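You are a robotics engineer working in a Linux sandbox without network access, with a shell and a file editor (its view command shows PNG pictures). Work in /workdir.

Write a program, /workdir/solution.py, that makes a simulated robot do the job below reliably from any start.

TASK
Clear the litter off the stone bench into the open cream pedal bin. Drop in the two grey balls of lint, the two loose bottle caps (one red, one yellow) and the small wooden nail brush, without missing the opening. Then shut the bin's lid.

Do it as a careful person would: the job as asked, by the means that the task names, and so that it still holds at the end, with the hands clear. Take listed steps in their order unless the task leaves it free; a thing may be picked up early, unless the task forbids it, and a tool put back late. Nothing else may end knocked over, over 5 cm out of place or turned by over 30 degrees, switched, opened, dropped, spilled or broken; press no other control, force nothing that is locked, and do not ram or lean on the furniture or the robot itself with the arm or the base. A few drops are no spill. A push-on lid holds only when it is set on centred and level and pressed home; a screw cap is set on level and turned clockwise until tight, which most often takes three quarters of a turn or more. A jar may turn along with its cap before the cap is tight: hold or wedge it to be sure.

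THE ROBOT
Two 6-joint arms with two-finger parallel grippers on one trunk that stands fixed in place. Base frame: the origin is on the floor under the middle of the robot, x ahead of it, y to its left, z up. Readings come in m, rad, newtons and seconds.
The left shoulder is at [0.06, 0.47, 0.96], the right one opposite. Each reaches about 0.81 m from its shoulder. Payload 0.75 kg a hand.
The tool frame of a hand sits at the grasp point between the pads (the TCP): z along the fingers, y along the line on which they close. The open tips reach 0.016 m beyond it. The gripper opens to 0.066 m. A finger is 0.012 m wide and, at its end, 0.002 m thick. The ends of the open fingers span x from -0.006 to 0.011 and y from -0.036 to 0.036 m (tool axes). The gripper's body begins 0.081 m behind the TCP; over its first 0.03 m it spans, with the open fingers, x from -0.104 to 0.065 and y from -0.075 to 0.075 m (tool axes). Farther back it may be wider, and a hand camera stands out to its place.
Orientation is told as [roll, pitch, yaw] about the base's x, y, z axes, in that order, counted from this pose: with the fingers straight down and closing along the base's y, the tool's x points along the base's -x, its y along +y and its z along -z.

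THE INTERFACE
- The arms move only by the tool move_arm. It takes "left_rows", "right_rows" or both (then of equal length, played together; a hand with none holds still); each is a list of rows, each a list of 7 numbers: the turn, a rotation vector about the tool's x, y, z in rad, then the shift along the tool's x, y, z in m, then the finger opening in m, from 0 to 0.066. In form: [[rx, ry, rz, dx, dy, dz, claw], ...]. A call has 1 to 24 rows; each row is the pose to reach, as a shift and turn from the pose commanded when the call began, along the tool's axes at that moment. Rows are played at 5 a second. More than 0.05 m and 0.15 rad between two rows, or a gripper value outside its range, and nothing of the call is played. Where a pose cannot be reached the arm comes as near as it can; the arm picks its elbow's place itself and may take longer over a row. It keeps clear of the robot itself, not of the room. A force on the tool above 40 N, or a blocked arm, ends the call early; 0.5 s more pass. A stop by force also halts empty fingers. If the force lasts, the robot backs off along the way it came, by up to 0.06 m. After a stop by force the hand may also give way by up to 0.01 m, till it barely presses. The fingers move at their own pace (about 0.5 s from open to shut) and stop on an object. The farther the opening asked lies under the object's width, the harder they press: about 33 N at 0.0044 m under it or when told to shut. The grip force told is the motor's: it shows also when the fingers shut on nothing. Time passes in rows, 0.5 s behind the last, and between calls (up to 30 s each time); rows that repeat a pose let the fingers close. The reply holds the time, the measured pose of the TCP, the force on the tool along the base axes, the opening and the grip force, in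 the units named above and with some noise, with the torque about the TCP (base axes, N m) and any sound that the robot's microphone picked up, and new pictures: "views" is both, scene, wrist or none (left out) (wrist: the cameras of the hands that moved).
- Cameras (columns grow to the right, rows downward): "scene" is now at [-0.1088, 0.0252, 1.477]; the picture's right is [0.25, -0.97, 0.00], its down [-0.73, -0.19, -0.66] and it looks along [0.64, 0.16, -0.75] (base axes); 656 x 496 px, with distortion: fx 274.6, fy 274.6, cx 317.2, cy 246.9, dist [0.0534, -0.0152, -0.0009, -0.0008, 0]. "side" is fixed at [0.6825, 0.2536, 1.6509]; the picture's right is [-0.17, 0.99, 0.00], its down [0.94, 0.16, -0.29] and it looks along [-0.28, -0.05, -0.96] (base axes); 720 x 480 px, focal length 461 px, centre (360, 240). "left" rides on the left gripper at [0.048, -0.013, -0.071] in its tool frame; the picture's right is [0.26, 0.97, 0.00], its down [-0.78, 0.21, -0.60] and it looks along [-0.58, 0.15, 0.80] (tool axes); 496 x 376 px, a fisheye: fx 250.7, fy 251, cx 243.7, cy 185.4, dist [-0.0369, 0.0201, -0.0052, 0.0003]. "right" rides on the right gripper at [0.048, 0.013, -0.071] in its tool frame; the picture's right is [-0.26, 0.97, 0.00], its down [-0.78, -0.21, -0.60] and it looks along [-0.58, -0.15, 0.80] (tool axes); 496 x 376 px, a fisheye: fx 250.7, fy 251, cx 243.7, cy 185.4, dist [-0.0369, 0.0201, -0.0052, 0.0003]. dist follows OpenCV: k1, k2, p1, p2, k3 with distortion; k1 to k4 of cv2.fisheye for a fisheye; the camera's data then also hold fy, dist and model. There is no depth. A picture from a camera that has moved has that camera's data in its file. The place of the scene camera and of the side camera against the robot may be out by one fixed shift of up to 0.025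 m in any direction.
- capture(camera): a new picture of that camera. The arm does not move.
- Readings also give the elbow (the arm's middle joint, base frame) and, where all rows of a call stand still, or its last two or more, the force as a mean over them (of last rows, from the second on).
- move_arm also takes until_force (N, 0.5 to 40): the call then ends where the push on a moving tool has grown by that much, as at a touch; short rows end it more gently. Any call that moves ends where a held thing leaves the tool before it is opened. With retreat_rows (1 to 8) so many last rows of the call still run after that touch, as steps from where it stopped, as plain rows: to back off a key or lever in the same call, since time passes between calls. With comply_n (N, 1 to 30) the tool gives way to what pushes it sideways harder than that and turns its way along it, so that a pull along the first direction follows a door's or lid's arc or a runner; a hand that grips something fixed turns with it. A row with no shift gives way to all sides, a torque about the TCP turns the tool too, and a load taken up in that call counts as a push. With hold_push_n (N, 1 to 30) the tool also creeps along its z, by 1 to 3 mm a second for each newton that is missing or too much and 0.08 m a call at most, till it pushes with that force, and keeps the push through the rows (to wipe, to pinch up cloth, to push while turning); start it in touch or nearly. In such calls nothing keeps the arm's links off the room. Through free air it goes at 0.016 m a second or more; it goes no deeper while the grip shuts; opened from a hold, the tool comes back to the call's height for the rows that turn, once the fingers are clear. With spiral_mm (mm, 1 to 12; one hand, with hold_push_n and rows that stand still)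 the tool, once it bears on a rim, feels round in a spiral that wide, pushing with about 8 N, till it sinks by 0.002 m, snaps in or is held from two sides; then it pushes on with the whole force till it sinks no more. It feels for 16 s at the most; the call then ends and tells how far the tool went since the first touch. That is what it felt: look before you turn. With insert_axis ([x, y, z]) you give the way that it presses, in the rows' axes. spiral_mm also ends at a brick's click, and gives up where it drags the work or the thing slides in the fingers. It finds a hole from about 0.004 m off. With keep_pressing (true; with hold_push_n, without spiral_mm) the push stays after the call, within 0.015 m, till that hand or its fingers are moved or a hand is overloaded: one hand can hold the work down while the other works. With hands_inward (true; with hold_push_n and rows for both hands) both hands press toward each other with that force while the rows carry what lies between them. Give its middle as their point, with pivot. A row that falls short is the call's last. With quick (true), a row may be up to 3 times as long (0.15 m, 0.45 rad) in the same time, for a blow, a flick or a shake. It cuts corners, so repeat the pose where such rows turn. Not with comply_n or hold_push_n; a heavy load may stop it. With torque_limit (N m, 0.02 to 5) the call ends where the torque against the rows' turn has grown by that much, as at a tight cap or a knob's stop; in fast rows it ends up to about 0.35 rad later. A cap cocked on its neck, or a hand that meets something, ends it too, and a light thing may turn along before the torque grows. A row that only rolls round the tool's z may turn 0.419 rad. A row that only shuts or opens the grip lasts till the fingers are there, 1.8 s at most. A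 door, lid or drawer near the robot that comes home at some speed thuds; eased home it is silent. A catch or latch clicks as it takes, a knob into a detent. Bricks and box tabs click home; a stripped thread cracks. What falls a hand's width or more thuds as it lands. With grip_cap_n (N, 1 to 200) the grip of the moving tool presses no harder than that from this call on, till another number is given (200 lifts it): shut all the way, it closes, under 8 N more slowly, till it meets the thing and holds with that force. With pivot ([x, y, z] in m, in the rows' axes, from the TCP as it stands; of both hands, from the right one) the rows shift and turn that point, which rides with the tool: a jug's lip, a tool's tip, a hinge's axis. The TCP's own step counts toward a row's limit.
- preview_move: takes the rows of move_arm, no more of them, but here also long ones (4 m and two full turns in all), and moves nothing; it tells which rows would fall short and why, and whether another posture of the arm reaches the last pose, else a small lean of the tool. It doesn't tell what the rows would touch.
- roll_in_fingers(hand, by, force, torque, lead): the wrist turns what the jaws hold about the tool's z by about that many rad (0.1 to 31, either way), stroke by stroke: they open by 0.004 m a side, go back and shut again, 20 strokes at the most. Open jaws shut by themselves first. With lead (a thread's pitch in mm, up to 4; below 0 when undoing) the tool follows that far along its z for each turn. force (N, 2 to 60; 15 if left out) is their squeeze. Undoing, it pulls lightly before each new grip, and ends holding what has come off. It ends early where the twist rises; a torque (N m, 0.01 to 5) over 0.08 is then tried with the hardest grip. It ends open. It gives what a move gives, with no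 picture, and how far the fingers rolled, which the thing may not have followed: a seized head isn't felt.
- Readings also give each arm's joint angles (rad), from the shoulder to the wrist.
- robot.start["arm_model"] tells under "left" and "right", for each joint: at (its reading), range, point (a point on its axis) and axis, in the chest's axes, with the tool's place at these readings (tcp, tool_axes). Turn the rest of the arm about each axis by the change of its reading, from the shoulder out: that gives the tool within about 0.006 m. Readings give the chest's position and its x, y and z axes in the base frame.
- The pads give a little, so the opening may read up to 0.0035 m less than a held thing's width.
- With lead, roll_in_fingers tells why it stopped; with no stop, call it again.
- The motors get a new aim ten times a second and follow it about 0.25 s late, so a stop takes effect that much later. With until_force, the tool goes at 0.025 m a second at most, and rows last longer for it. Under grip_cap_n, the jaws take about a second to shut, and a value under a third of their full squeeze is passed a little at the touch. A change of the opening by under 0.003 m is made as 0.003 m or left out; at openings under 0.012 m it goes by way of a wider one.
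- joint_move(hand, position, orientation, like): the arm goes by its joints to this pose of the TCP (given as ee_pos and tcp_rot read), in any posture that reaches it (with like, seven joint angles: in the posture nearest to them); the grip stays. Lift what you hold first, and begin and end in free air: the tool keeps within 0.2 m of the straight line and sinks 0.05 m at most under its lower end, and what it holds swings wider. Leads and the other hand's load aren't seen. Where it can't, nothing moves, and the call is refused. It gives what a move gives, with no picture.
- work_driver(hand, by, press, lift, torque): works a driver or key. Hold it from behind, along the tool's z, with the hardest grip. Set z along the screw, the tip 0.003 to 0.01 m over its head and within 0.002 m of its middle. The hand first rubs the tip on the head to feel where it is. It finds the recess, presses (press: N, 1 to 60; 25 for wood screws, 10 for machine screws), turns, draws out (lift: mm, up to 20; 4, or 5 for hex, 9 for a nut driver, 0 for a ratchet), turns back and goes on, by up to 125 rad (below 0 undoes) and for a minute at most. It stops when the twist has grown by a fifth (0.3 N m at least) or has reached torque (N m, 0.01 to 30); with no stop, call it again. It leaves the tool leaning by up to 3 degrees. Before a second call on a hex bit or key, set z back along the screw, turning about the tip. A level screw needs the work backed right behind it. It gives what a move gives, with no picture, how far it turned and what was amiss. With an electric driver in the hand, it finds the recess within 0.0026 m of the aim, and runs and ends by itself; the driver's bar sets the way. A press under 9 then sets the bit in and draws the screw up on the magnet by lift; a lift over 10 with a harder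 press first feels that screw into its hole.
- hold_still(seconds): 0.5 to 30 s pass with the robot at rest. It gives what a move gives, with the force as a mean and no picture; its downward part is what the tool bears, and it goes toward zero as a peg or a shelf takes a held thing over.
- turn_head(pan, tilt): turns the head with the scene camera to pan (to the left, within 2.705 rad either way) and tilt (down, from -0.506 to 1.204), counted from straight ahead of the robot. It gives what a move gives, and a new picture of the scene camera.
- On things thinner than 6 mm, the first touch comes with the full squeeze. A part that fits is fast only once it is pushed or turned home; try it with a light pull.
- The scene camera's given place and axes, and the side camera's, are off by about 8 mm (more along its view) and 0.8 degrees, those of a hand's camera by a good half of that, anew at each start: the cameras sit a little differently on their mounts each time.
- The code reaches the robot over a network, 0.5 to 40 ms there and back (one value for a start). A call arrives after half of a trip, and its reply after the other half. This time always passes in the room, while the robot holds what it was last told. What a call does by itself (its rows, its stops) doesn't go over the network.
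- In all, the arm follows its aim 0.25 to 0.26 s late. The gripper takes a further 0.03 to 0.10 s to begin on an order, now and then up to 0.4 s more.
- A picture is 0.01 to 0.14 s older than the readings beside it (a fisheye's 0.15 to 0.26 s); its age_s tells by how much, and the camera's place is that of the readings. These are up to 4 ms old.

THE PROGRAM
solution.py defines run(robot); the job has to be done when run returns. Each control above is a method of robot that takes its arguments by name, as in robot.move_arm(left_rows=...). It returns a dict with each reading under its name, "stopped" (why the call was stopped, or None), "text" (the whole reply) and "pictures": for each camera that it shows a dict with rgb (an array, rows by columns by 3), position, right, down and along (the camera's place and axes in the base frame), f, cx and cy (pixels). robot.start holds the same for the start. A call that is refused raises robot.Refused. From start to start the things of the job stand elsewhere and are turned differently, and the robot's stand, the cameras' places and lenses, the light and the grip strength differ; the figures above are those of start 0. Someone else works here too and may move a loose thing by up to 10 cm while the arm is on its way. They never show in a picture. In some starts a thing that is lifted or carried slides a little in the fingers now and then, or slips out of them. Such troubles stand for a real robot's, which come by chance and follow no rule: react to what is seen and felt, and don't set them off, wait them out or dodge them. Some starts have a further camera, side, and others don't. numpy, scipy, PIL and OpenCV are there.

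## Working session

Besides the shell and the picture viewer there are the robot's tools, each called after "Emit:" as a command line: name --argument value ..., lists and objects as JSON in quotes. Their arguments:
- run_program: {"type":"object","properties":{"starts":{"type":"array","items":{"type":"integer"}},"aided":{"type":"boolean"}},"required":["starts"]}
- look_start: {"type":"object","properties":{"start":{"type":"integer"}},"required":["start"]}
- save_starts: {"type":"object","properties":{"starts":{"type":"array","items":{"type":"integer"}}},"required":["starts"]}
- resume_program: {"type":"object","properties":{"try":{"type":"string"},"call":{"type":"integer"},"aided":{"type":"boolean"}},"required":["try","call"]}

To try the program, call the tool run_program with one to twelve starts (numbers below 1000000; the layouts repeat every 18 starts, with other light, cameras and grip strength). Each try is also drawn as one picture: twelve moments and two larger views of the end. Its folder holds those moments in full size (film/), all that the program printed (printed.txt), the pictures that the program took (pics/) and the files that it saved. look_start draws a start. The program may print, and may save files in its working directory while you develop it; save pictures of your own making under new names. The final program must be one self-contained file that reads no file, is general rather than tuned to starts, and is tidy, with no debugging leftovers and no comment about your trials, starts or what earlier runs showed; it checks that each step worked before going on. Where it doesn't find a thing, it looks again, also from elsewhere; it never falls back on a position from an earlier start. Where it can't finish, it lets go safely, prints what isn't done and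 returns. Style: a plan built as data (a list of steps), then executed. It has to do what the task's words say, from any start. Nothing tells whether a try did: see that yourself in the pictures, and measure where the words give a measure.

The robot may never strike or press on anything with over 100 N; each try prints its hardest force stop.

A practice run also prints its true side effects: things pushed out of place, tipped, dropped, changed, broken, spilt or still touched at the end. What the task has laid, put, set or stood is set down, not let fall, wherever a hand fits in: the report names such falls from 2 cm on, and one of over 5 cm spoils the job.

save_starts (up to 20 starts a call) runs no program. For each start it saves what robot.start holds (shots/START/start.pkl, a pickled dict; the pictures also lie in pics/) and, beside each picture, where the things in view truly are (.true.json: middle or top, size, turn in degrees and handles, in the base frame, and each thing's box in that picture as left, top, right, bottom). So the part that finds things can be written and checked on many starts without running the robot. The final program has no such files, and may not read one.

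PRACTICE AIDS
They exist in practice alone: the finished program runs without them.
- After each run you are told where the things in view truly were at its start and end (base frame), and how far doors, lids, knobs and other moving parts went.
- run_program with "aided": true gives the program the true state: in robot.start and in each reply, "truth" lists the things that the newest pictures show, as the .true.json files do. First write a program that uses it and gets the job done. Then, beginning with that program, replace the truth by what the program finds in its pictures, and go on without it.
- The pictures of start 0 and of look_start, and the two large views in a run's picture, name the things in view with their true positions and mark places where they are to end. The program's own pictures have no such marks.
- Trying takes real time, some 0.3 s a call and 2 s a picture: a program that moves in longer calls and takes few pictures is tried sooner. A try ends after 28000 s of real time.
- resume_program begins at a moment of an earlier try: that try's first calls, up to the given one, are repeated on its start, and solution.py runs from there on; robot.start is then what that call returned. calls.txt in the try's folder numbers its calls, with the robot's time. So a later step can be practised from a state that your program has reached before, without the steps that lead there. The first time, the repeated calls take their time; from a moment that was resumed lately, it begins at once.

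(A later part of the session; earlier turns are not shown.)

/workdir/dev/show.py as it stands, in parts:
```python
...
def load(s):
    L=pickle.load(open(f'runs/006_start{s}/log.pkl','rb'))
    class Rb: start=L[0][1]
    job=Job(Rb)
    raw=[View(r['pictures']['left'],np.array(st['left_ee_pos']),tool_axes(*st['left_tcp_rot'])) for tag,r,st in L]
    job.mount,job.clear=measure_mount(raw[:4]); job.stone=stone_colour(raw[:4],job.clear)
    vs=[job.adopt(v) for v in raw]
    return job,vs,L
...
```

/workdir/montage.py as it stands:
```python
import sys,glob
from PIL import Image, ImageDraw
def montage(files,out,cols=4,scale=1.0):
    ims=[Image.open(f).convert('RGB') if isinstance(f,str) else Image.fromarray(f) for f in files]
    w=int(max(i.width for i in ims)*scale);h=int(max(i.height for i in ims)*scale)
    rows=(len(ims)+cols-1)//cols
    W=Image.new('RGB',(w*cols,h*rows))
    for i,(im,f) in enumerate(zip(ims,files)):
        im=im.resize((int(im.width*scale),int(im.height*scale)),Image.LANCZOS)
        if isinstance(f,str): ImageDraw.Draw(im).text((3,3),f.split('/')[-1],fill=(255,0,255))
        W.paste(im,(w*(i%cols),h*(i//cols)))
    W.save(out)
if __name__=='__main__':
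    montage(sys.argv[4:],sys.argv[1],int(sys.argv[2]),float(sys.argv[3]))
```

```bash
cd /workdir && grep -n "yellow cap is in" runs/008_start100/log.txt; awk '/yellow cap is in/{f=1} f' runs/008_start100/log.txt | grep -v capture | cut -c1-230; wc -l dev/sol.py
```

```text
144:## the yellow cap is in the bin
## the yellow cap is in the bin
154.0 move l n=1 d=[-0.0, -0.0, -21.0] c=0.066 {} p=[0.4332, 0.1822, 0.9565] rot=[0.033, 0.026, 0.157] F=[-1.2, 0.1, -8.8] w=0.0658 g=0.1 stop=None 
156.9 move l n=12 d=[-254.0, 292.0, -53.0] c=0.066 {} p=[0.6364, 0.5065, 1.0262] rot=[-0.094, -0.272, -0.258] F=[-29.3, -3.6, -10.3] w=0.0658 g=0.0 stop=None 
157.9 move l n=2 d=[5.0, 6.0, 38.0] c=0.066 {} p=[0.646, 0.5106, 0.9926] rot=[-0.063, -0.265, -0.274] F=[-0.4, 0.9, 5.2] w=0.0658 g=0.0 stop=None 
158.7 move l n=1 d=[4.0, -3.0, 4.0] c=0.066 {} p=[0.6425, 0.507, 0.9769] rot=[-0.065, -0.23, -0.276] F=[19.1, 3.5, 5.6] w=0.0658 g=0.1 stop=None 
159.4 move l n=1 d=[-2.0, 0.0, -11.0] c=0.066 {} p=[0.6414, 0.5068, 0.9787] rot=[-0.068, -0.227, -0.271] F=[-18.9, -2.2, -9.5] w=0.0658 g=0.1 stop=None 
160.1 move l n=1 d=[-3.0, 1.0, -9.0] c=0.066 {} p=[0.6424, 0.5076, 0.9852] rot=[-0.068, -0.237, -0.27] F=[2.3, 0.3, -2.6] w=0.0658 g=0.1 stop=None 
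161.3 hold l  {'seconds': 0.7} p=[0.6426, 0.5078, 0.9856] rot=[-0.068, -0.239, -0.27] F=[11.8, 0.8, 1.2] w=0.0658 g=0.1 stop=None 
162.3 move l n=2 d=[-1.0, 0.0, 39.0] c=0.066 {} p=[0.6544, 0.5052, 0.9605] rot=[-0.021, -0.267, -0.292] F=[18.1, 2.0, 6.2] w=0.0658 g=0.0 stop=None 
163.1 move l n=1 d=[5.0, -3.0, 12.0] c=0.066 {} p=[0.6512, 0.5035, 0.9441] rot=[-0.024, -0.248, -0.302] F=[20.8, 2.2, 6.1] w=0.0658 g=0.0 stop=None 
164.3 hold l  {'seconds': 0.7} p=[0.6502, 0.5034, 0.9434] rot=[-0.026, -0.245, -0.302] F=[-16.6, -0.7, -6.0] w=0.0658 g=0.1 stop=None 
165.2 move l n=1 d=[-1.0, 2.0, 31.0] c=0.066 {} p=[0.6577, 0.5007, 0.9232] rot=[-0.04, -0.248, -0.297] F=[-28.4, -2.0, -3.8] w=0.0658 g=0.1 stop=None 
165.9 move l n=1 d=[2.0, 2.0, 9.0] c=0.066 {} p=[0.6609, 0.5006, 0.9158] rot=[-0.045, -0.266, -0.29] F=[8.6, 0.3, 6.0] w=0.0658 g=0.1 stop=None 
167.1 hold l  {'seconds': 0.7} p=[0.6608, 0.5008, 0.9153] rot=[-0.047, -0.265, -0.288] F=[2.7, 0.0, 4.4] w=0.0658 g=0.0 stop=None 
169.2 move l n=6 d=[6.0, 2.0, 44.0] c=0.066 {'until_force': 12} p=[0.6603, 0.5008, 0.895] rot=[-0.053, -0.248, -0.29] F=[-8.6, -1.3, -3.2] w=0.0658 g=0.0 stop=stopped in row 4 (left hand): the force on the tool changed by as much 
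170.5 move l n=4 d=[-0.0, 2.0, 24.0] c=0.066 {'until_force': 12} p=[0.66, 0.501, 0.8958] rot=[-0.053, -0.246, -0.291] F=[-9.4, -0.4, -2.3] w=0.0658 g=0.1 stop=stopped in row 3 (left hand): the force on the tool changed by as much 
171.7 hold l  {'seconds': 0.7} p=[0.6597, 0.5009, 0.8959] rot=[-0.052, -0.244, -0.292] F=[-16.2, -1.5, -3.9] w=0.0658 g=0.0 stop=None 
## nail brush at [0.666 0.499 0.849], reached within [-6.4  1.4 24.3] mm
## the nail brush is not between the fingers
172.7 move l n=2 d=[-8.0, -2.0, -61.0] c=0.066 {} p=[0.6518, 0.5024, 0.9353] rot=[-0.063, -0.216, -0.297] F=[-2.0, -0.5, -8.9] w=0.0658 g=0.0 stop=None 
175.2 move l n=10 d=[222.0, -175.0, -166.0] c=0.066 {} p=[0.3621, 0.4182, 1.0715] rot=[0.009, -0.044, 0.005] F=[13.6, -2.3, 5.6] w=0.0658 g=0.1 stop=None 
176.4 hold l  {'seconds': 0.7} p=[0.3609, 0.4181, 1.0713] rot=[0.01, -0.042, 0.005] F=[14.8, -2.4, 5.0] w=0.0658 g=0.0 stop=None 
178.9 move l n=9 d=[-273.0, 79.0, 71.0] c=0.066 {} p=[0.6301, 0.4992, 1.0142] rot=[-0.032, -0.213, -0.288] F=[-28.1, -3.5, -9.5] w=0.0658 g=0.0 stop=None 
179.6 move l n=1 d=[-3.0, 2.0, 28.0] c=0.066 {} p=[0.6399, 0.5005, 0.9948] rot=[-0.026, -0.22, -0.295] F=[6.1, 0.9, 7.3] w=0.0658 g=0.1 stop=None 
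180.3 move l n=1 d=[2.0, -3.0, 7.0] c=0.066 {} p=[0.6395, 0.4982, 0.978] rot=[-0.031, -0.205, -0.295] F=[16.5, 2.4, 7.1] w=0.0658 g=0.0 stop=None 
181.0 move l n=1 d=[-1.0, -1.0, -10.0] c=0.066 {} p=[0.6378, 0.4974, 0.9791] rot=[-0.031, -0.197, -0.297] F=[-16.4, -1.3, -8.3] w=0.0658 g=0.1 stop=None 
181.8 move l n=1 d=[-2.0, 0.0, -8.0] c=0.066 {} p=[0.6391, 0.4977, 0.9911] rot=[-0.024, -0.211, -0.301] F=[-18.6, -1.2, -8.2] w=0.0658 g=0.0 stop=None 
183.1 hold l  {'seconds': 0.7} p=[0.6392, 0.4977, 0.9914] rot=[-0.024, -0.211, -0.301] F=[-10.1, -0.2, -5.1] w=0.0658 g=0.0 stop=None 
184.1 move l n=2 d=[-0.0, 12.0, 45.0] c=0.066 {} p=[0.6527, 0.5037, 0.9618] rot=[-0.045, -0.274, -0.295] F=[5.7, 0.4, 6.1] w=0.0658 g=0.0 stop=None 
184.8 move l n=1 d=[5.0, 2.0, 14.0] c=0.066 {} p=[0.6513, 0.5046, 0.9434] rot=[-0.063, -0.244, -0.299] F=[-22.3, -3.3, -3.4] w=0.0658 g=0.0 stop=None 
186.0 hold l  {'seconds': 0.7} p=[0.651, 0.5045, 0.9411] rot=[-0.068, -0.238, -0.298] F=[-30.3, -4.7, -6.0] w=0.0658 g=0.1 stop=None 
187.0 move l n=1 d=[-1.0, 2.0, 27.0] c=0.066 {} p=[0.6587, 0.5046, 0.9191] rot=[-0.054, -0.26, -0.29] F=[8.5, 2.3, 6.3] w=0.0658 g=0.1 stop=None 
187.8 move l n=1 d=[2.0, -2.0, 4.0] c=0.066 {} p=[0.6582, 0.5021, 0.9145] rot=[-0.052, -0.255, -0.292] F=[-7.9, -0.3, 1.2] w=0.0658 g=0.0 stop=None 
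189.0 hold l  {'seconds': 0.7} p=[0.6581, 0.5017, 0.9142] rot=[-0.052, -0.255, -0.292] F=[-9.4, -0.3, 0.6] w=0.0658 g=0.1 stop=None 
191.7 move l n=6 d=[3.0, 2.0, 43.0] c=0.066 {'until_force': 12} p=[0.6658, 0.5008, 0.8725] rot=[-0.045, -0.255, -0.286] F=[5.3, 1.0, 5.5] w=0.0658 g=0.1 stop=None 
192.9 hold l  {'seconds': 0.7} p=[0.666, 0.5007, 0.8716] rot=[-0.045, -0.255, -0.285] F=[-4.3, 0.9, 4.5] w=0.0658 g=0.0 stop=None 
## nail brush at [0.665 0.499 0.849], reached within [ 0.1  1.3 -0.6] mm
194.2 move l n=3 d=[0, 0, 0] c=0.000 {'grip_cap_n': 30} p=[0.6662, 0.5006, 0.8708] rot=[-0.04, -0.251, -0.286] F=[16.0, 3.0, 9.1] w=0.0325 g=32.9 stop=None 
195.6 move l n=4 d=[-14.0, -2.0, -75.0] c=0.000 {} p=[0.6589, 0.5002, 0.9223] rot=[-0.061, -0.211, -0.295] F=[-8.5, -1.9, -8.8] w=0.0325 g=33.2 stop=None 
197.9 move l n=9 d=[168.0, -140.0, -42.0] c=0.000 {} p=[0.4565, 0.4196, 0.9416] rot=[0.0, -0.021, 0.159] F=[18.1, -1.5, -0.5] w=0.0325 g=32.7 stop=None 
199.6 move l n=6 d=[60.0, -231.0, 4.0] c=0.000 {} p=[0.4319, 0.1877, 0.9454] rot=[0.002, -0.023, 0.161] F=[-15.0, 11.8, -5.1] w=0.0325 g=32.5 stop=None 
200.8 hold l  {'seconds': 0.7} p=[0.4321, 0.1865, 0.9459] rot=[0.002, -0.024, 0.161] F=[-13.7, 11.2, -4.2] w=0.0325 g=33.1 stop=None 
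202.8 move l n=7 d=[6.0, -6.0, 280.0] c=0.000 {} p=[0.431, 0.1793, 0.6682] rot=[0.007, 0.003, 0.155] F=[-13.4, 8.1, 6.5] w=0.0325 g=33.1 stop=None 
204.0 hold l  {'seconds': 0.7} p=[0.4312, 0.1791, 0.6669] rot=[0.005, 0.006, 0.155] F=[-11.7, 8.5, 7.8] w=0.0325 g=32.8 stop=None 
205.4 move l n=3 d=[0, 0, 0] c=0.066 {} p=[0.4327, 0.1782, 0.6668] rot=[0.004, 0.004, 0.157] F=[-11.6, 7.8, 7.0] w=0.066 g=0.0 stop=None 
206.6 hold l  {'seconds': 0.7} p=[0.433, 0.1781, 0.6668] rot=[0.004, 0.004, 0.157] F=[-11.9, 7.6, 6.9] w=0.066 g=0.1 stop=None 
208.9 move l n=9 d=[1.0, 1.0, -290.0] c=0.066 {} p=[0.4323, 0.1805, 0.9356] rot=[0.033, 0.028, 0.162] F=[-0.1, 0.9, -8.0] w=0.066 g=0.0 stop=None 
## the nail brush is in the bin
209.7 move l n=1 d=[-0.0, -0.0, -21.0] c=0.066 {} p=[0.4331, 0.1798, 0.9554] rot=[0.033, 0.03, 0.161] F=[-0.8, 0.5, -8.6] w=0.066 g=0.1 stop=None 
211.8 move l n=8 d=[37.0, 252.0, -95.0] c=0.066 {} p=[0.3609, 0.42, 1.0669] rot=[-0.028, -0.025, -0.002] F=[13.8, -2.3, 5.2] w=0.066 g=0.1 stop=None 
213.0 hold l  {'seconds': 0.7} p=[0.3601, 0.4213, 1.067] rot=[-0.029, -0.021, -0.003] F=[10.5, -3.6, 2.2] w=0.066 g=0.0 stop=None 
214.3 move l n=3 d=[-69.0, 69.0, 16.0] c=0.066 {} p=[0.4232, 0.4886, 1.0541] rot=[-0.011, -0.009, -0.002] F=[-15.2, -1.7, -8.2] w=0.066 g=0.1 stop=None 
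215.5 hold l  {'seconds': 0.7} p=[0.4243, 0.49, 1.0536] rot=[-0.011, -0.009, -0.002] F=[-15.0, -2.6, -7.6] w=0.066 g=0.0 stop=None 
216.9 move l n=4 d=[-86.0, -60.0, 25.0] c=0.066 {} p=[0.5094, 0.4326, 1.0302] rot=[0.0, 0.002, 0.0] F=[-19.1, 2.6, -9.0] w=0.066 g=0.1 stop=None 
218.2 hold l  {'seconds': 0.7} p=[0.5106, 0.4317, 1.0299] rot=[0.002, 0.0, 0.0] F=[-20.2, 1.8, -8.5] w=0.066 g=0.1 stop=None 
219.6 move l n=4 d=[-19.0, 128.0, 0.0] c=0.066 {} p=[0.5297, 0.5576, 1.0291] rot=[0.002, 0.002, 0.004] F=[-22.8, -4.0, -9.4] w=0.066 g=0.1 stop=None 
220.8 hold l  {'seconds': 0.7} p=[0.5304, 0.5583, 1.0291] rot=[0.002, 0.002, 0.002] F=[-20.9, -5.1, -8.8] w=0.066 g=0.0 stop=None 
222.8 move l n=7 d=[171.0, -138.0, -31.0] c=0.066 {} p=[0.3658, 0.4225, 1.0573] rot=[0.0, 0.007, -0.002] F=[14.8, -1.4, 3.9] w=0.066 g=0.1 stop=None 
227.9 move r n=3 d=[0, 0, 0] c=0.000 {'grip_cap_n': 10} p=[0.3, -0.3494, 1.0516] rot=[0.004, 0.005, 0.002] F=[0.0, -0.2, 0.5] w=0.0 g=0.0 stop=None 
230.7 move r n=11 d=[-173.0, 291.0, 114.0] c=0.000 {} p=[0.4706, -0.0621, 0.9378] rot=[0.168, -0.206, 0.152] F=[-16.5, -16.5, -5.6] w=0.0 g=0.0 stop=None 
232.4 move r n=6 d=[36.0, -26.0, 177.0] c=0.000 {} p=[0.4724, -0.057, 0.7532] rot=[0.099, -0.101, 0.161] F=[-16.4, -16.2, 5.0] w=0.0 g=0.0 stop=None 
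234.1 move r n=6 d=[-2.0, 58.0, -21.0] c=0.000 {} p=[0.4612, -0.0079, 0.7598] rot=[0.186, -0.211, 0.162] F=[0.3, -1.3, -4.3] w=0.0 g=0.1 stop=None 
235.8 move r n=6 d=[-9.0, 70.0, -14.0] c=0.000 {} p=[0.4537, 0.0565, 0.7821] rot=[0.309, -0.457, 0.162] F=[6.7, 9.2, -6.5] w=0.0 g=0.1 stop=None 
237.6 move r n=6 d=[2.0, 58.0, 24.0] c=0.000 {} p=[0.447, 0.1232, 0.805] rot=[0.585, -0.691, 0.138] F=[-9.6, -18.5, 6.8] w=0.0 g=0.0 stop=None 
990 dev/sol.py
```

View /workdir/runs/008_start101/film.png

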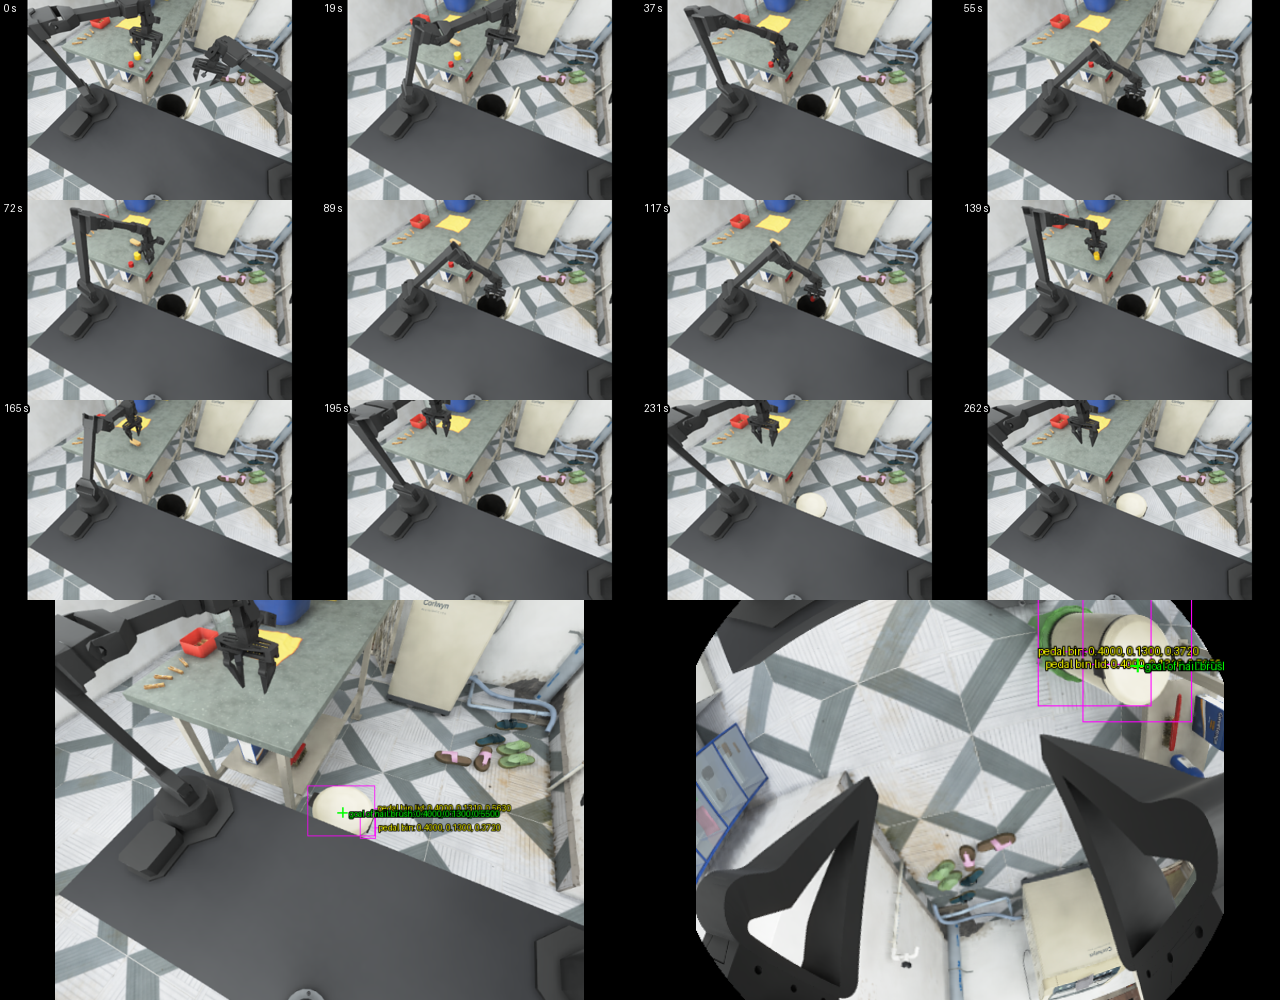

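```bash
cd /workdir && tail -22 runs/008_start101/log.txt | grep -v capture | cut -c1-230; grep -n "c=0.000 {'grip" runs/008_start10*/log.txt | cut -c1-200; sed -n 1,60p runs/008_start101/log.txt | grep -v capture | cut -c1-200
```

```text
225.5 move r n=14 d=[105.0, -338.0, -317.0] c=0.066 {} p=[0.3009, -0.3496, 1.0559] rot=[0.047, -0.014, 0.0] F=[12.7, 6.7, 5.0] w=0.0659 g=0.0 stop=None 
227.8 move l n=9 d=[-24.0, -286.0, 105.0] c=0.066 {} p=[0.3839, 0.1379, 0.9516] rot=[0.014, 0.135, -0.002] F=[-13.7, 13.9, -4.6] w=0.0658 g=0.1 stop=None 
229.1 hold l  {'seconds': 0.7} p=[0.3844, 0.1369, 0.9515] rot=[0.012, 0.134, -0.002] F=[-13.6, 13.5, -4.3] w=0.0658 g=0.0 stop=None 
231.4 move l n=9 d=[39.0, 284.0, -101.0] c=0.066 {} p=[0.3647, 0.4153, 1.0546] rot=[-0.005, 0.014, 0.0] F=[13.9, -3.1, 4.4] w=0.0658 g=0.2 stop=None 
236.4 move r n=3 d=[0, 0, 0] c=0.000 {'grip_cap_n': 10} p=[0.2992, -0.3525, 1.055] rot=[0.04, -0.011, -0.002] F=[11.3, 4.3, 3.3] w=0.0 g=0.1 stop=None 
238.7 move r n=9 d=[-110.0, 240.0, 135.0] c=0.000 {} p=[0.4096, -0.1108, 0.9364] rot=[0.007, -0.009, 0.052] F=[-15.6, -16.5, -4.8] w=0.0 g=0.1 stop=None 
240.4 move r n=6 d=[-0.0, 1.0, 210.0] c=0.000 {} p=[0.4132, -0.1071, 0.7282] rot=[-0.007, 0.002, 0.054] F=[-10.9, -12.5, 6.1] w=0.0 g=0.2 stop=None 
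242.2 move r n=6 d=[2.0, 62.0, -24.0] c=0.000 {} p=[0.4093, -0.0466, 0.7505] rot=[-0.005, -0.003, 0.052] F=[-17.2, -20.1, 4.1] w=0.0 g=0.1 stop=None 
244.0 move r n=6 d=[1.0, 69.0, -3.0] c=0.000 {} p=[0.4059, 0.0226, 0.7522] rot=[0.204, -0.106, 0.051] F=[-3.1, -4.7, 3.0] w=0.0 g=0.1 stop=None 
245.7 move r n=6 d=[4.0, 58.0, 33.0] c=0.000 {} p=[0.4021, 0.0857, 0.7329] rot=[0.454, -0.283, 0.05] F=[-4.8, -9.4, 6.0] w=0.0 g=0.0 stop=None 
247.5 move r n=6 d=[13.0, 28.0, 62.0] c=0.000 {} p=[0.3994, 0.1281, 0.6935] rot=[0.681, -0.583, 0.065] F=[0.6, -16.1, 13.1] w=0.0 g=0.0 stop=None 
249.4 move r n=7 d=[-130.0, 125.0, -154.0] c=0.000 {} p=[0.3954, 0.1252, 0.898] rot=[0.641, -0.565, 0.087] F=[-0.1, -2.5, -9.1] w=0.0 g=0.0 stop=None 
250.9 move r n=3 d=[0, 0, 0] c=0.066 {} p=[0.395, 0.1268, 0.9017] rot=[0.642, -0.569, 0.089] F=[8.4, 17.5, -4.2] w=0.0659 g=0.1 stop=None 
252.3 move r n=3 d=[-53.0, 50.0, -66.0] c=0.066 {} p=[0.3938, 0.1244, 0.9983] rot=[0.641, -0.569, 0.089] F=[-1.5, -4.2, -8.7] w=0.0659 g=0.1 stop=None 
255.6 move r n=14 d=[86.0, -302.0, -371.0] c=0.066 {} p=[0.3018, -0.3465, 1.0554] rot=[0.05, -0.011, -0.002] F=[13.6, 7.2, 4.8] w=0.0659 g=0.1 stop=None 
257.9 move l n=9 d=[-27.0, -280.0, 105.0] c=0.066 {} p=[0.3866, 0.1413, 0.9551] rot=[0.009, 0.136, 0.004] F=[-13.7, 13.7, -3.8] w=0.0658 g=0.0 stop=None 
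259.1 hold l  {'seconds': 0.7} p=[0.3872, 0.14, 0.9554] rot=[0.007, 0.134, 0.002] F=[-14.0, 13.1, -5.2] w=0.0658 g=0.0 stop=None 
## the lid is shut
261.5 move l n=9 d=[40.0, 281.0, -98.0] c=0.066 {} p=[0.3644, 0.4151, 1.053] rot=[-0.007, 0.021, 0.002] F=[13.3, -3.7, 3.1] w=0.0658 g=0.0 stop=None 
## all done
runs/008_start100/log.txt:41:42.9 move l n=3 d=[0, 0, 0] c=0.000 {'grip_cap_n': 12} p=[0.4509, 0.4184, 0.8666] rot=[-0.042, -0.05, -0.654] F=[0.4, -0.1, 6.1] w=0.0042 g=14.3 stop=None 
runs/008_start100/log.txt:70:77.5 move l n=3 d=[0, 0, 0] c=0.000 {'grip_cap_n': 12} p=[0.535, 0.4167, 0.8666] rot=[-0.038, -0.051, -0.642] F=[-5.4, 2.4, 5.0] w=0.0035 g=13.6 stop=None 
runs/008_start100/log.txt:100:108.6 move l n=3 d=[0, 0, 0] c=0.000 {'grip_cap_n': 25} p=[0.4529, 0.5019, 0.8672] rot=[-0.063, -0.023, 0.063] F=[3.9, 0.6, 4.9] w=0.0346 g=23.0 stop=None 
runs/008_start100/log.txt:131:139.4 move l n=3 d=[0, 0, 0] c=0.000 {'grip_cap_n': 25} p=[0.5408, 0.5025, 0.866] rot=[-0.061, -0.016, 0.061] F=[-13.2, -0.4, 0.8] w=0.0488 g=22.8 stop=None 
runs/008_start100/log.txt:190:194.2 move l n=3 d=[0, 0, 0] c=0.000 {'grip_cap_n': 30} p=[0.6662, 0.5006, 0.8708] rot=[-0.04, -0.251, -0.286] F=[16.0, 3.0, 9.1] w=0.0325 g=32.9 stop=None 
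runs/008_start100/log.txt:218:227.9 move r n=3 d=[0, 0, 0] c=0.000 {'grip_cap_n': 10} p=[0.3, -0.3494, 1.0516] rot=[0.004, 0.005, 0.002] F=[0.0, -0.2, 0.5] w=0.0 g=0.0 stop=None 
runs/008_start101/log.txt:41:43.1 move l n=3 d=[0, 0, 0] c=0.000 {'grip_cap_n': 12} p=[0.4006, 0.3676, 0.8674] rot=[0.025, -0.03, -0.624] F=[-2.0, 0.5, 3.4] w=0.005 g=12.0 stop=None 
runs/008_start101/log.txt:72:78.0 move l n=3 d=[0, 0, 0] c=0.000 {'grip_cap_n': 12} p=[0.4833, 0.3652, 0.866] rot=[0.028, -0.021, -0.768] F=[8.8, -2.3, 7.6] w=0.0037 g=13.7 stop=None 
runs/008_start101/log.txt:102:109.4 move l n=3 d=[0, 0, 0] c=0.000 {'grip_cap_n': 25} p=[0.4022, 0.4501, 0.8708] rot=[0.012, -0.031, -0.065] F=[1.4, -0.5, 5.8] w=0.0346 g=22.6 stop=None 
runs/008_start101/log.txt:131:138.5 move l n=3 d=[0, 0, 0] c=0.000 {'grip_cap_n': 25} p=[0.4923, 0.4503, 0.8714] rot=[0.014, -0.036, -0.045] F=[3.0, 0.3, 6.3] w=0.0488 g=23.5 stop=None 
runs/008_start101/log.txt:163:171.8 move l n=3 d=[0, 0, 0] c=0.000 {'grip_cap_n': 30} p=[0.6147, 0.5361, 0.8723] rot=[-0.07, -0.1, 1.318] F=[-15.9, -1.8, 1.4] w=0.0331 g=32.8 stop=None 
runs/008_start101/log.txt:192:207.0 move r n=3 d=[0, 0, 0] c=0.000 {'grip_cap_n': 10} p=[0.3003, -0.3497, 1.0519] rot=[0.005, 0.007, -0.002] F=[1.3, 0.8, 1.8] w=0.0 g=25.9 stop=None 
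runs/008_start101/log.txt:207:236.4 move r n=3 d=[0, 0, 0] c=0.000 {'grip_cap_n': 10} p=[0.2992, -0.3525, 1.055] rot=[0.04, -0.011, -0.002] F=[11.3, 4.3, 3.3] w=0.0 g=0.1 stop=None 
0.8 move r n=1 d=[0.0, -0.0, -35.0] c=0.066 {} p=[0.3522, -0.0218, 1.0043] rot=[-0.002, -0.002, 0.0] F=[-17.8, -25.8, -10.7] w=0.066 g=0.0 stop=None 
3.3 move r n=10 d=[52.0, -328.0, -45.0] c=0.066 {} p=[0.3035, -0.346, 1.0492] rot=[-0.002, 0.009, 0.002] F=[11.9, 7.9, 4.7] w=0.066 g=0.1 stop=None 
4.5 hold l  {'seconds': 0.7} p=[0.3449, 0.289, 1.0397] rot=[0.006, 0.007, -0.002] F=[2.3, -1.5, 0.7] w=0.066 g=0.1 stop=None 
5.9 move l n=4 d=[-15.0, 131.0, -20.0] c=0.066 {} p=[0.3628, 0.4178, 1.0556] rot=[0.0, 0.016, -0.003] F=[12.2, -2.7, 2.6] w=0.066 g=0.1 stop=None 
7.1 hold l  {'seconds': 0.7} p=[0.3627, 0.4192, 1.0554] rot=[0.0, 0.017, 0.0] F=[11.7, -1.6, 1.7] w=0.066 g=0.1 stop=None 
8.3 move l n=3 d=[-67.0, 71.0, 4.0] c=0.066 {} p=[0.4236, 0.4904, 1.0548] rot=[-0.009, -0.012, 0.002] F=[-13.4, -1.3, -7.5] w=0.066 g=0.1 stop=None 
9.5 hold l  {'seconds': 0.7} p=[0.425, 0.4912, 1.0552] rot=[-0.009, -0.012, 0.003] F=[-13.4, -2.2, -7.2] w=0.066 g=0.1 stop=None 
10.8 move l n=4 d=[-85.0, -61.0, 27.0] c=0.066 {} p=[0.51, 0.4307, 1.0314] rot=[-0.004, -0.005, 0.0] F=[-19.1, 1.8, -7.6] w=0.066 g=0.1 stop=None 
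12.1 hold l  {'seconds': 0.7} p=[0.511, 0.4306, 1.0312] rot=[-0.004, -0.005, 0.002] F=[-18.3, 2.1, -7.0] w=0.066 g=0.1 stop=None 
13.4 move l n=4 d=[-19.0, 129.0, 1.0] c=0.066 {} p=[0.5312, 0.5567, 1.03] rot=[-0.004, 0.0, -0.004] F=[-22.1, -5.1, -8.0] w=0.066 g=0.0 stop=None 
14.6 hold l  {'seconds': 0.7} p=[0.5314, 0.5579, 1.0305] rot=[-0.004, 0.0, -0.004] F=[-19.8, -4.3, -8.3] w=0.066 g=0.1 stop=None 
## bench at height 0.850 with: ball of lint, red cap, ball of lint, yellow cap, nail brush
19.2 move l n=13 d=[135.0, -421.0, -8.0] c=0.066 {} p=[0.3952, 0.1411, 1.0347] rot=[0.021, 0.145, 0.0] F=[-16.9, 14.9, -9.5] w=0.066 g=0.2 stop=None 
20.4 hold l  {'seconds': 0.7} p=[0.3951, 0.1404, 1.0352] rot=[0.021, 0.147, 0.0] F=[-16.2, 16.1, -8.8] w=0.066 g=0.1 stop=None 
21.7 move l n=4 d=[-19.0, -6.0, 133.0] c=0.066 {} p=[0.3969, 0.1335, 0.9055] rot=[-0.003, 0.147, 0.0] F=[2.4, -2.5, 5.9] w=0.066 g=0.2 stop=None 
22.9 hold l  {'seconds': 0.7} p=[0.3963, 0.1336, 0.903] rot=[-0.003, 0.147, 0.0] F=[1.9, -1.9, 4.9] w=0.066 g=0.1 stop=None 
## bin's rim at [0.4   0.115 0.566], radius 0.110, hinge towards 273 degrees, lid at 102
24.6 move l n=2 d=[4.0, -0.0, -57.0] c=0.066 {} p=[0.3976, 0.1348, 0.9408] rot=[0.021, 0.177, 0.002] F=[-3.8, 2.6, -6.4] w=0.066 g=0.1 stop=None 
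26.9 move l n=8 d=[8.0, 238.0, -68.0] c=0.066 {} p=[0.403, 0.3702, 1.0173] rot=[0.021, -0.039, -0.618] F=[13.4, -4.1, 2.9] w=0.066 g=0.1 stop=None 
27.6 move l n=1 d=[2.0, -0.0, 28.0] c=0.066 {} p=[0.4018, 0.3733, 0.9987] rot=[0.037, -0.041, -0.625] F=[5.3, -1.1, 6.4] w=0.066 g=0.0 stop=None 
28.3 move l n=1 d=[-1.0, -2.0, 10.0] c=0.066 {} p=[0.4017, 0.3716, 0.9909] rot=[0.035, -0.026, -0.625] F=[2.6, -0.4, 7.0] w=0.066 g=0.1 stop=None 
29.5 hold l  {'seconds': 0.7} p=[0.4015, 0.3714, 0.9904] rot=[0.035, -0.024, -0.626] F=[1.3, 0.2, 6.8] w=0.066 g=0.1 stop=None 
30.6 move l n=2 d=[-1.0, -6.0, 41.0] c=0.066 {} p=[0.4002, 0.3663, 0.9497] rot=[0.032, -0.021, -0.625] F=[1.8, 0.3, 6.8] w=0.066 g=0.0 stop=None 
31.8 hold l  {'seconds': 0.7} p=[0.4004, 0.3663, 0.9488] rot=[0.032, -0.021, -0.625] F=[2.2, 0.0, 6.9] w=0.066 g=0.0 stop=None 
32.8 move l n=1 d=[1.0, 0.0, 35.0] c=0.066 {} p=[0.4006, 0.3672, 0.9153] rot=[0.03, -0.024, -0.626] F=[1.6, -1.7, 5.9] w=0.066 g=0.0 stop=None 
34.0 hold l  {'seconds': 0.7} p=[0.4006, 0.3674, 0.9138] rot=[0.028, -0.023, -0.626] F=[-0.2, -0.2, 6.5] w=0.066 g=0.0 stop=None 
36.7 move l n=6 d=[1.0, -1.0, 44.0] c=0.066 {'until_force': 12} p=[0.4015, 0.3667, 0.8697] rot=[0.023, -0.033, -0.63] F=[1.8, -1.4, 5.9] w=0.066 g=0.1 stop=None 
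37.9 hold l  {'seconds': 0.7} p=[0.4015, 0.3668, 0.8689] rot=[0.021, -0.031, -0.63] F=[1.6, -1.0, 6.9] w=0.066 g=0.0 stop=None 
## ball of lint at [0.401 0.368 0.851], reached within [ 0.6 -1.2 -0.5] mm
43.1 move l n=3 d=[0, 0, 0] c=0.000 {'grip_cap_n': 12} p=[0.4006, 0.3676, 0.8674] rot=[0.025, -0.03, -0.624] F=[-2.0, 0.5, 3.4] w=0.005 g=12.0 stop=None 
44.4 move l n=4 d=[-2.0, 2.0, -83.0] c=0.000 {} p=[0.3972, 0.3684, 0.937] rot=[0.007, 0.004, -0.635] F=[0.3, -0.5, -9.4] w=0.005 g=12.4 stop=None 
46.2 move l n=6 d=[-2.0, 5.0, -3.0] c=0.000 {} p=[0.4012, 0.3707, 0.9428] rot=[-0.002, -0.005, 0.044] F=[-3.2, 0.3, -8.3] w=0.005 g=11.9 stop=None 
48.0 move l n=6 d=[13.0, -246.0, 3.0] c=0.000 {} p=[0.4038, 0.1279, 0.948] rot=[-0.005, -0.024, 0.063] F=[-13.5, 14.5, -4.4] w=0.005 g=12.5 stop=None 
49.2 hold l  {'seconds': 0.7} p=[0.4043, 0.1269, 0.9486] rot=[-0.001, -0.026, 0.065] F=[-12.8, 14.5, -3.8] w=0.005 g=12.1 stop=None 
51.2 move l n=7 d=[13.0, -2.0, 292.0] c=0.000 {} p=[0.3981, 0.1261, 0.659] rot=[0.005, 0.005, 0.049] F=[-10.0, 11.0, 7.6] w=0.005 g=12.3 stop=None 
52.4 hold l  {'seconds': 0.7} p=[0.3986, 0.1255, 0.6582] rot=[0.003, 0.004, 0.049] F=[-9.6, 9.9, 7.9] w=0.005 g=11.7 stop=None 
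54.0 move l n=3 d=[0, 0, 0] c=0.066 {} p=[0.3988, 0.1241, 0.6581] rot=[0.004, 0.002, 0.051] F=[-6.6, 7.3, 6.7] w=0.0659 g=0.0 stop=None 
55.2 hold l  {'seconds': 0.7} p=[0.3989, 0.1239, 0.658] rot=[0.004, 0.002, 0.051] F=[-5.9, 6.6, 5.8] w=0.0659 g=0.0 stop=None 
57.5 move l n=9 d=[1.0, 1.0, -302.0] c=0.066 {} p=[0.3972, 0.1254, 0.9392] rot=[0.03, 0.024, 0.049] F=[-1.7, 0.5, -8.8] w=0.0659 g=0.1 stop=None 
## the ball of lint is in the bin
58.3 move l n=1 d=[-0.0, -0.0, -21.0] c=0.066 {} p=[0.3979, 0.1244, 0.96] rot=[0.03, 0.026, 0.049] F=[-1.2, -0.1, -8.5] w=0.0659 g=0.0 stop=None 
60.4 move l n=8 d=[-94.0, 238.0, -50.0] c=0.066 {} p=[0.4812, 0.3634, 1.0131] rot=[0.009, -0.023, -0.754] F=[0.0, 0.3, -9.2] w=0.0659 g=0.1 stop=None 
61.1 move l n=1 d=[1.0, 1.0, 23.0] c=0.066 {} p=[0.4845, 0.3665, 0.9972] rot=[0.04, -0.031, -0.766] F=[17.6, -3.6, 3.8] w=0.0659 g=0.0 stop=None 
61.9 move l n=1 d=[1.0, -3.0, 7.0] c=0.066 {} p=[0.4815, 0.3657, 0.9924] rot=[0.039, -0.021, -0.766] F=[13.3, -2.7, 3.0] w=0.0659 g=0.0 stop=None 
63.1 hold l  {'seconds': 0.7} p=[0.4812, 0.3657, 0.9923] rot=[0.039, -0.021, -0.766] F=[12.0, -2.0, 2.6] w=0.0659 g=0.0 stop=None 
```

```bash
cd /workdir && sed -n 190,203p runs/008_start101/log.txt | cut -c1-200; python3 - <<'EOF'
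import pickle
L=pickle.load(open('runs/003_start13/log.pkl','rb'))
for t,r,st in L[-4:]: print(t,list(st.keys()),repr(st['text'])[:900])
EOF
F=$(ls runs/008_start101/pics/*left.png); python3 montage.py o.png 4 0.9 $(echo "$F" | tail -8); ls runs/008_start101/film
```

```text
   capture
202.1 move l n=7 d=[171.0, -140.0, -29.0] c=0.066 {} p=[0.3661, 0.4203, 1.056] rot=[0.002, 0.011, 0.002] F=[13.6, -1.9, 3.9] w=0.0658 g=0.1 stop=None 
207.0 move r n=3 d=[0, 0, 0] c=0.000 {'grip_cap_n': 10} p=[0.3003, -0.3497, 1.0519] rot=[0.005, 0.007, -0.002] F=[1.3, 0.8, 1.8] w=0.0 g=25.9 stop=None 
209.3 move r n=9 d=[-112.0, 229.0, 122.0] c=0.000 {} p=[0.4116, -0.1234, 0.9303] rot=[-0.002, 0.002, 0.051] F=[-14.8, -16.0, -4.1] w=0.0 g=26.1 stop=None 
211.1 move r n=6 d=[-1.0, 3.0, 183.0] c=0.000 {} p=[0.4161, -0.1163, 0.7528] rot=[0.004, -0.007, 0.056] F=[1.3, 0.8, 5.3] w=0.0 g=26.4 stop=None 
212.6 move r n=5 d=[4.0, 53.0, -19.0] c=0.000 {} p=[0.4071, -0.0675, 0.7667] rot=[-0.007, 0.004, 0.054] F=[-14.8, -18.9, 4.3] w=0.0 g=25.7 stop=None 
214.3 move r n=6 d=[-2.0, 65.0, -14.0] c=0.000 {} p=[0.4057, -0.003, 0.7793] rot=[0.096, -0.1, 0.052] F=[-15.4, -21.2, 5.2] w=0.0 g=25.9 stop=None 
216.1 move r n=6 d=[1.0, 61.0, 16.0] c=0.000 {} p=[0.4036, 0.0592, 0.7687] rot=[0.277, -0.281, 0.049] F=[-7.7, -11.7, 5.1] w=0.0 g=25.7 stop=None 
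217.8 move r n=6 d=[9.0, 47.0, 40.0] c=0.000 {} p=[0.4003, 0.1145, 0.7408] rot=[0.588, -0.347, 0.054] F=[-14.7, -21.2, 8.6] w=0.0 g=25.9 stop=None 
219.5 move r n=6 d=[-64.0, 99.0, -148.0] c=0.000 {} p=[0.3974, 0.1124, 0.8982] rot=[0.558, -0.323, 0.065] F=[-0.7, -1.9, -7.8] w=0.0 g=25.7 stop=None 
221.1 move r n=3 d=[0, 0, 0] c=0.066 {} p=[0.3969, 0.1129, 0.9005] rot=[0.559, -0.326, 0.066] F=[4.4, 7.8, -6.3] w=0.0659 g=0.1 stop=None 
222.2 move r n=3 d=[-32.0, 50.0, -80.0] c=0.066 {} p=[0.3967, 0.1126, 1.0016] rot=[0.564, -0.328, 0.067] F=[-2.7, -5.0, -9.5] w=0.0659 g=0.0 stop=None 
225.5 move r n=14 d=[105.0, -338.0, -317.0] c=0.066 {} p=[0.3009, -0.3496, 1.0559] rot=[0.047, -0.014, 0.0] F=[12.7, 6.7, 5.0] w=0.0659 g=0.0 stop=None 
227.8 move l n=9 d=[-24.0, -286.0, 105.0] c=0.066 {} p=[0.3839, 0.1379, 0.9516] rot=[0.014, 0.135, -0.002] F=[-13.7, 13.9, -4.6] w=0.0658 g=0.1 stop=None 
arc ['stopped', 'text', 'clock', 'left_ee_pos', 'left_tcp_rot', 'left_contact_force', 'left_wrist_torque', 'left_width', 'left_finger_force', 'left_joint angles', 'left_elbow', 'right_ee_pos', 'right_tcp_rot', 'right_contact_force', 'right_wrist_torque', 'right_width', 'right_finger_force', 'right_joint angles', 'right_elbow', "left joints allow a turn about the tool's z of", 'chest position', 'chest axes', 'head pan, tilt', 'heard', 'truth', 'pictures'] "clock: 106.1\nleft_ee_pos: [0.4506, 0.1319, 0.7607]\nleft_tcp_rot: [-0.199, -0.153, 0.014]\nleft_contact_force: [12.4, -10.9, -8.3]\nleft_wrist_torque: [0.01, 0.07, 0.06]\nleft_width: 0.0\nleft_finger_force: 26.2\nleft_joint angles: [0.693, 0.707, 0.0, 1.571, 0.091, 0.62, 0.623]\nleft_elbow: [0.2449, 0.317, 1.149]\nright_ee_pos: [0.2982, -0.3529, 1.0502]\nright_tcp_rot: [0.018, 0.002, -0.002]\nright_contact_force: [-0.3, -0.2, -0.5]\nright_wrist_torque: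 [-0.02, 0.02, -0.02]\nright_width: 0.066\nright_finger_force: 0.0\nright_joint angles: [0.445, -0.312, 0.0, 1.929, 0.017, 1.518, 0.445]\nright_elbow: [0.028, -0.4849, 1.2641]\nleft joints allow a turn about the tool's z of: [3.665, -2.443]\nchest position: [-0.0, -0.0001, 0.96]\nchest axes: [[1.0, 0.0, 0.0], [0.0, 1.0, 0.0], [0.0, 0.0, 1.0]]\nhead pan, tilt: [0.541, 0.901]\nheard: thud"
arc ['stopped', 'text', 'clock', 'left_ee_pos', 'left_tcp_rot', 'left_contact_force', 'left_wrist_torque', 'left_width', 'left_finger_force', 'left_joint angles', 'left_elbow', 'right_ee_pos', 'right_tcp_rot', 'right_contact_force', 'right_wrist_torque', 'right_width', 'right_finger_force', 'right_joint angles', 'right_elbow', "left joints allow a turn about the tool's z of", 'chest position', 'chest axes', 'head pan, tilt', 'truth', 'pictures'] "clock: 107.5\nleft_ee_pos: [0.4495, 0.1668, 0.7446]\nleft_tcp_rot: [-0.192, -0.152, 0.016]\nleft_contact_force: [15.8, -11.1, -8.5]\nleft_wrist_torque: [0.27, 0.32, -0.07]\nleft_width: 0.0\nleft_finger_force: 25.4\nleft_joint angles: [0.635, 0.691, 0.0, 1.677, 0.122, 0.541, 0.539]\nleft_elbow: [0.251, 0.3289, 1.153]\nright_ee_pos: [0.2982, -0.3529, 1.0502]\nright_tcp_rot: [0.018, 0.002, -0.002]\nright_contact_force: [0.0, 0.0, 1.0]\nright_wrist_torque: [-0.04, 0.0, -0.02]\nright_width: 0.066\nright_finger_force: 0.1\nright_joint angles: [0.445, -0.312, 0.0, 1.929, 0.017, 1.518, 0.445]\nright_elbow: [0.028, -0.4849, 1.2641]\nleft joints allow a turn about the tool's z of: [3.491, -2.443]\nchest position: [-0.0, -0.0001, 0.96]\nchest axes: [[1.0, 0.0, 0.0], [0.0, 1.0, 0.0], [0.0, 0.0, 1.0]]\nhead pan, tilt: [0.541, 0.901]"
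arc ['stopped', 'text', 'clock', 'left_ee_pos', 'left_tcp_rot', 'left_contact_force', 'left_wrist_torque', 'left_width', 'left_finger_force', 'left_joint angles', 'left_elbow', 'right_ee_pos', 'right_tcp_rot', 'right_contact_force', 'right_wrist_torque', 'right_width', 'right_finger_force', 'right_joint angles', 'right_elbow', "left joints allow a turn about the tool's z of", 'chest position', 'chest axes', 'head pan, tilt', 'truth', 'pictures'] "clock: 109.0\nleft_ee_pos: [0.4531, 0.1956, 0.7304]\nleft_tcp_rot: [-0.206, -0.164, 0.017]\nleft_contact_force: [11.8, -6.6, -3.6]\nleft_wrist_torque: [0.24, 0.33, -0.07]\nleft_width: 0.0\nleft_finger_force: 26.1\nleft_joint angles: [0.576, 0.693, 0.0, 1.752, 0.183, 0.454, 0.421]\nleft_elbow: [0.259, 0.341, 1.1529]\nright_ee_pos: [0.2982, -0.3529, 1.0502]\nright_tcp_rot: [0.018, 0.002, -0.002]\nright_contact_force: [0.0, 0.5, 0.0]\nright_wrist_torque: [-0.04, 0.01, -0.01]\nright_width: 0.066\nright_finger_force: 0.1\nright_joint angles: [0.445, -0.312, 0.0, 1.929, 0.017, 1.518, 0.445]\nright_elbow: [0.028, -0.4849, 1.2641]\nleft joints allow a turn about the tool's z of: [3.491, -2.618]\nchest position: [-0.0, -0.0001, 0.96]\nchest axes: [[1.0, 0.0, 0.0], [0.0, 1.0, 0.0], [0.0, 0.0, 1.0]]\nhead pan, tilt: [0.541, 0.901]"
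arc ['stopped', 'text', 'clock', 'left_ee_pos', 'left_tcp_rot', 'left_contact_force', 'left_wrist_torque', 'left_width', 'left_finger_force', 'left_joint angles', 'left_elbow', 'right_ee_pos', 'right_tcp_rot', 'right_contact_force', 'right_wrist_torque', 'right_width', 'right_finger_force', 'right_joint angles', 'right_elbow', "left joints allow a turn about the tool's z of", 'chest position', 'chest axes', 'head pan, tilt', 'truth', 'pictures'] "clock: 109.0\nleft_ee_pos: [0.4531, 0.1956, 0.7304]\nleft_tcp_rot: [-0.206, -0.164, 0.017]\nleft_contact_force: [11.8, -6.6, -3.6]\nleft_wrist_torque: [0.24, 0.33, -0.07]\nleft_width: 0.0\nleft_finger_force: 26.1\nleft_joint angles: [0.576, 0.693, 0.0, 1.752, 0.183, 0.454, 0.421]\nleft_elbow: [0.259, 0.341, 1.1529]\nright_ee_pos: [0.2982, -0.3529, 1.0502]\nright_tcp_rot: [0.018, 0.002, -0.002]\nright_contact_force: [0.0, 0.5, 0.0]\nright_wrist_torque: [-0.04, 0.01, -0.01]\nright_width: 0.066\nright_finger_force: 0.1\nright_joint angles: [0.445, -0.312, 0.0, 1.929, 0.017, 1.518, 0.445]\nright_elbow: [0.028, -0.4849, 1.2641]\nleft joints allow a turn about the tool's z of: [3.491, -2.618]\nchest position: [-0.0, -0.0001, 0.96]\nchest axes: [[1.0, 0.0, 0.0], [0.0, 1.0, 0.0], [0.0, 0.0, 1.0]]\nhead pan, tilt: [0.541, 0.901]"
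00_0s.png
01_19s.png
02_37s.png
03_55s.png
04_72s.png
05_89s.png
06_117s.png
07_139s.png
08_165s.png
09_195s.png
10_231s.png
11_262s.png
```

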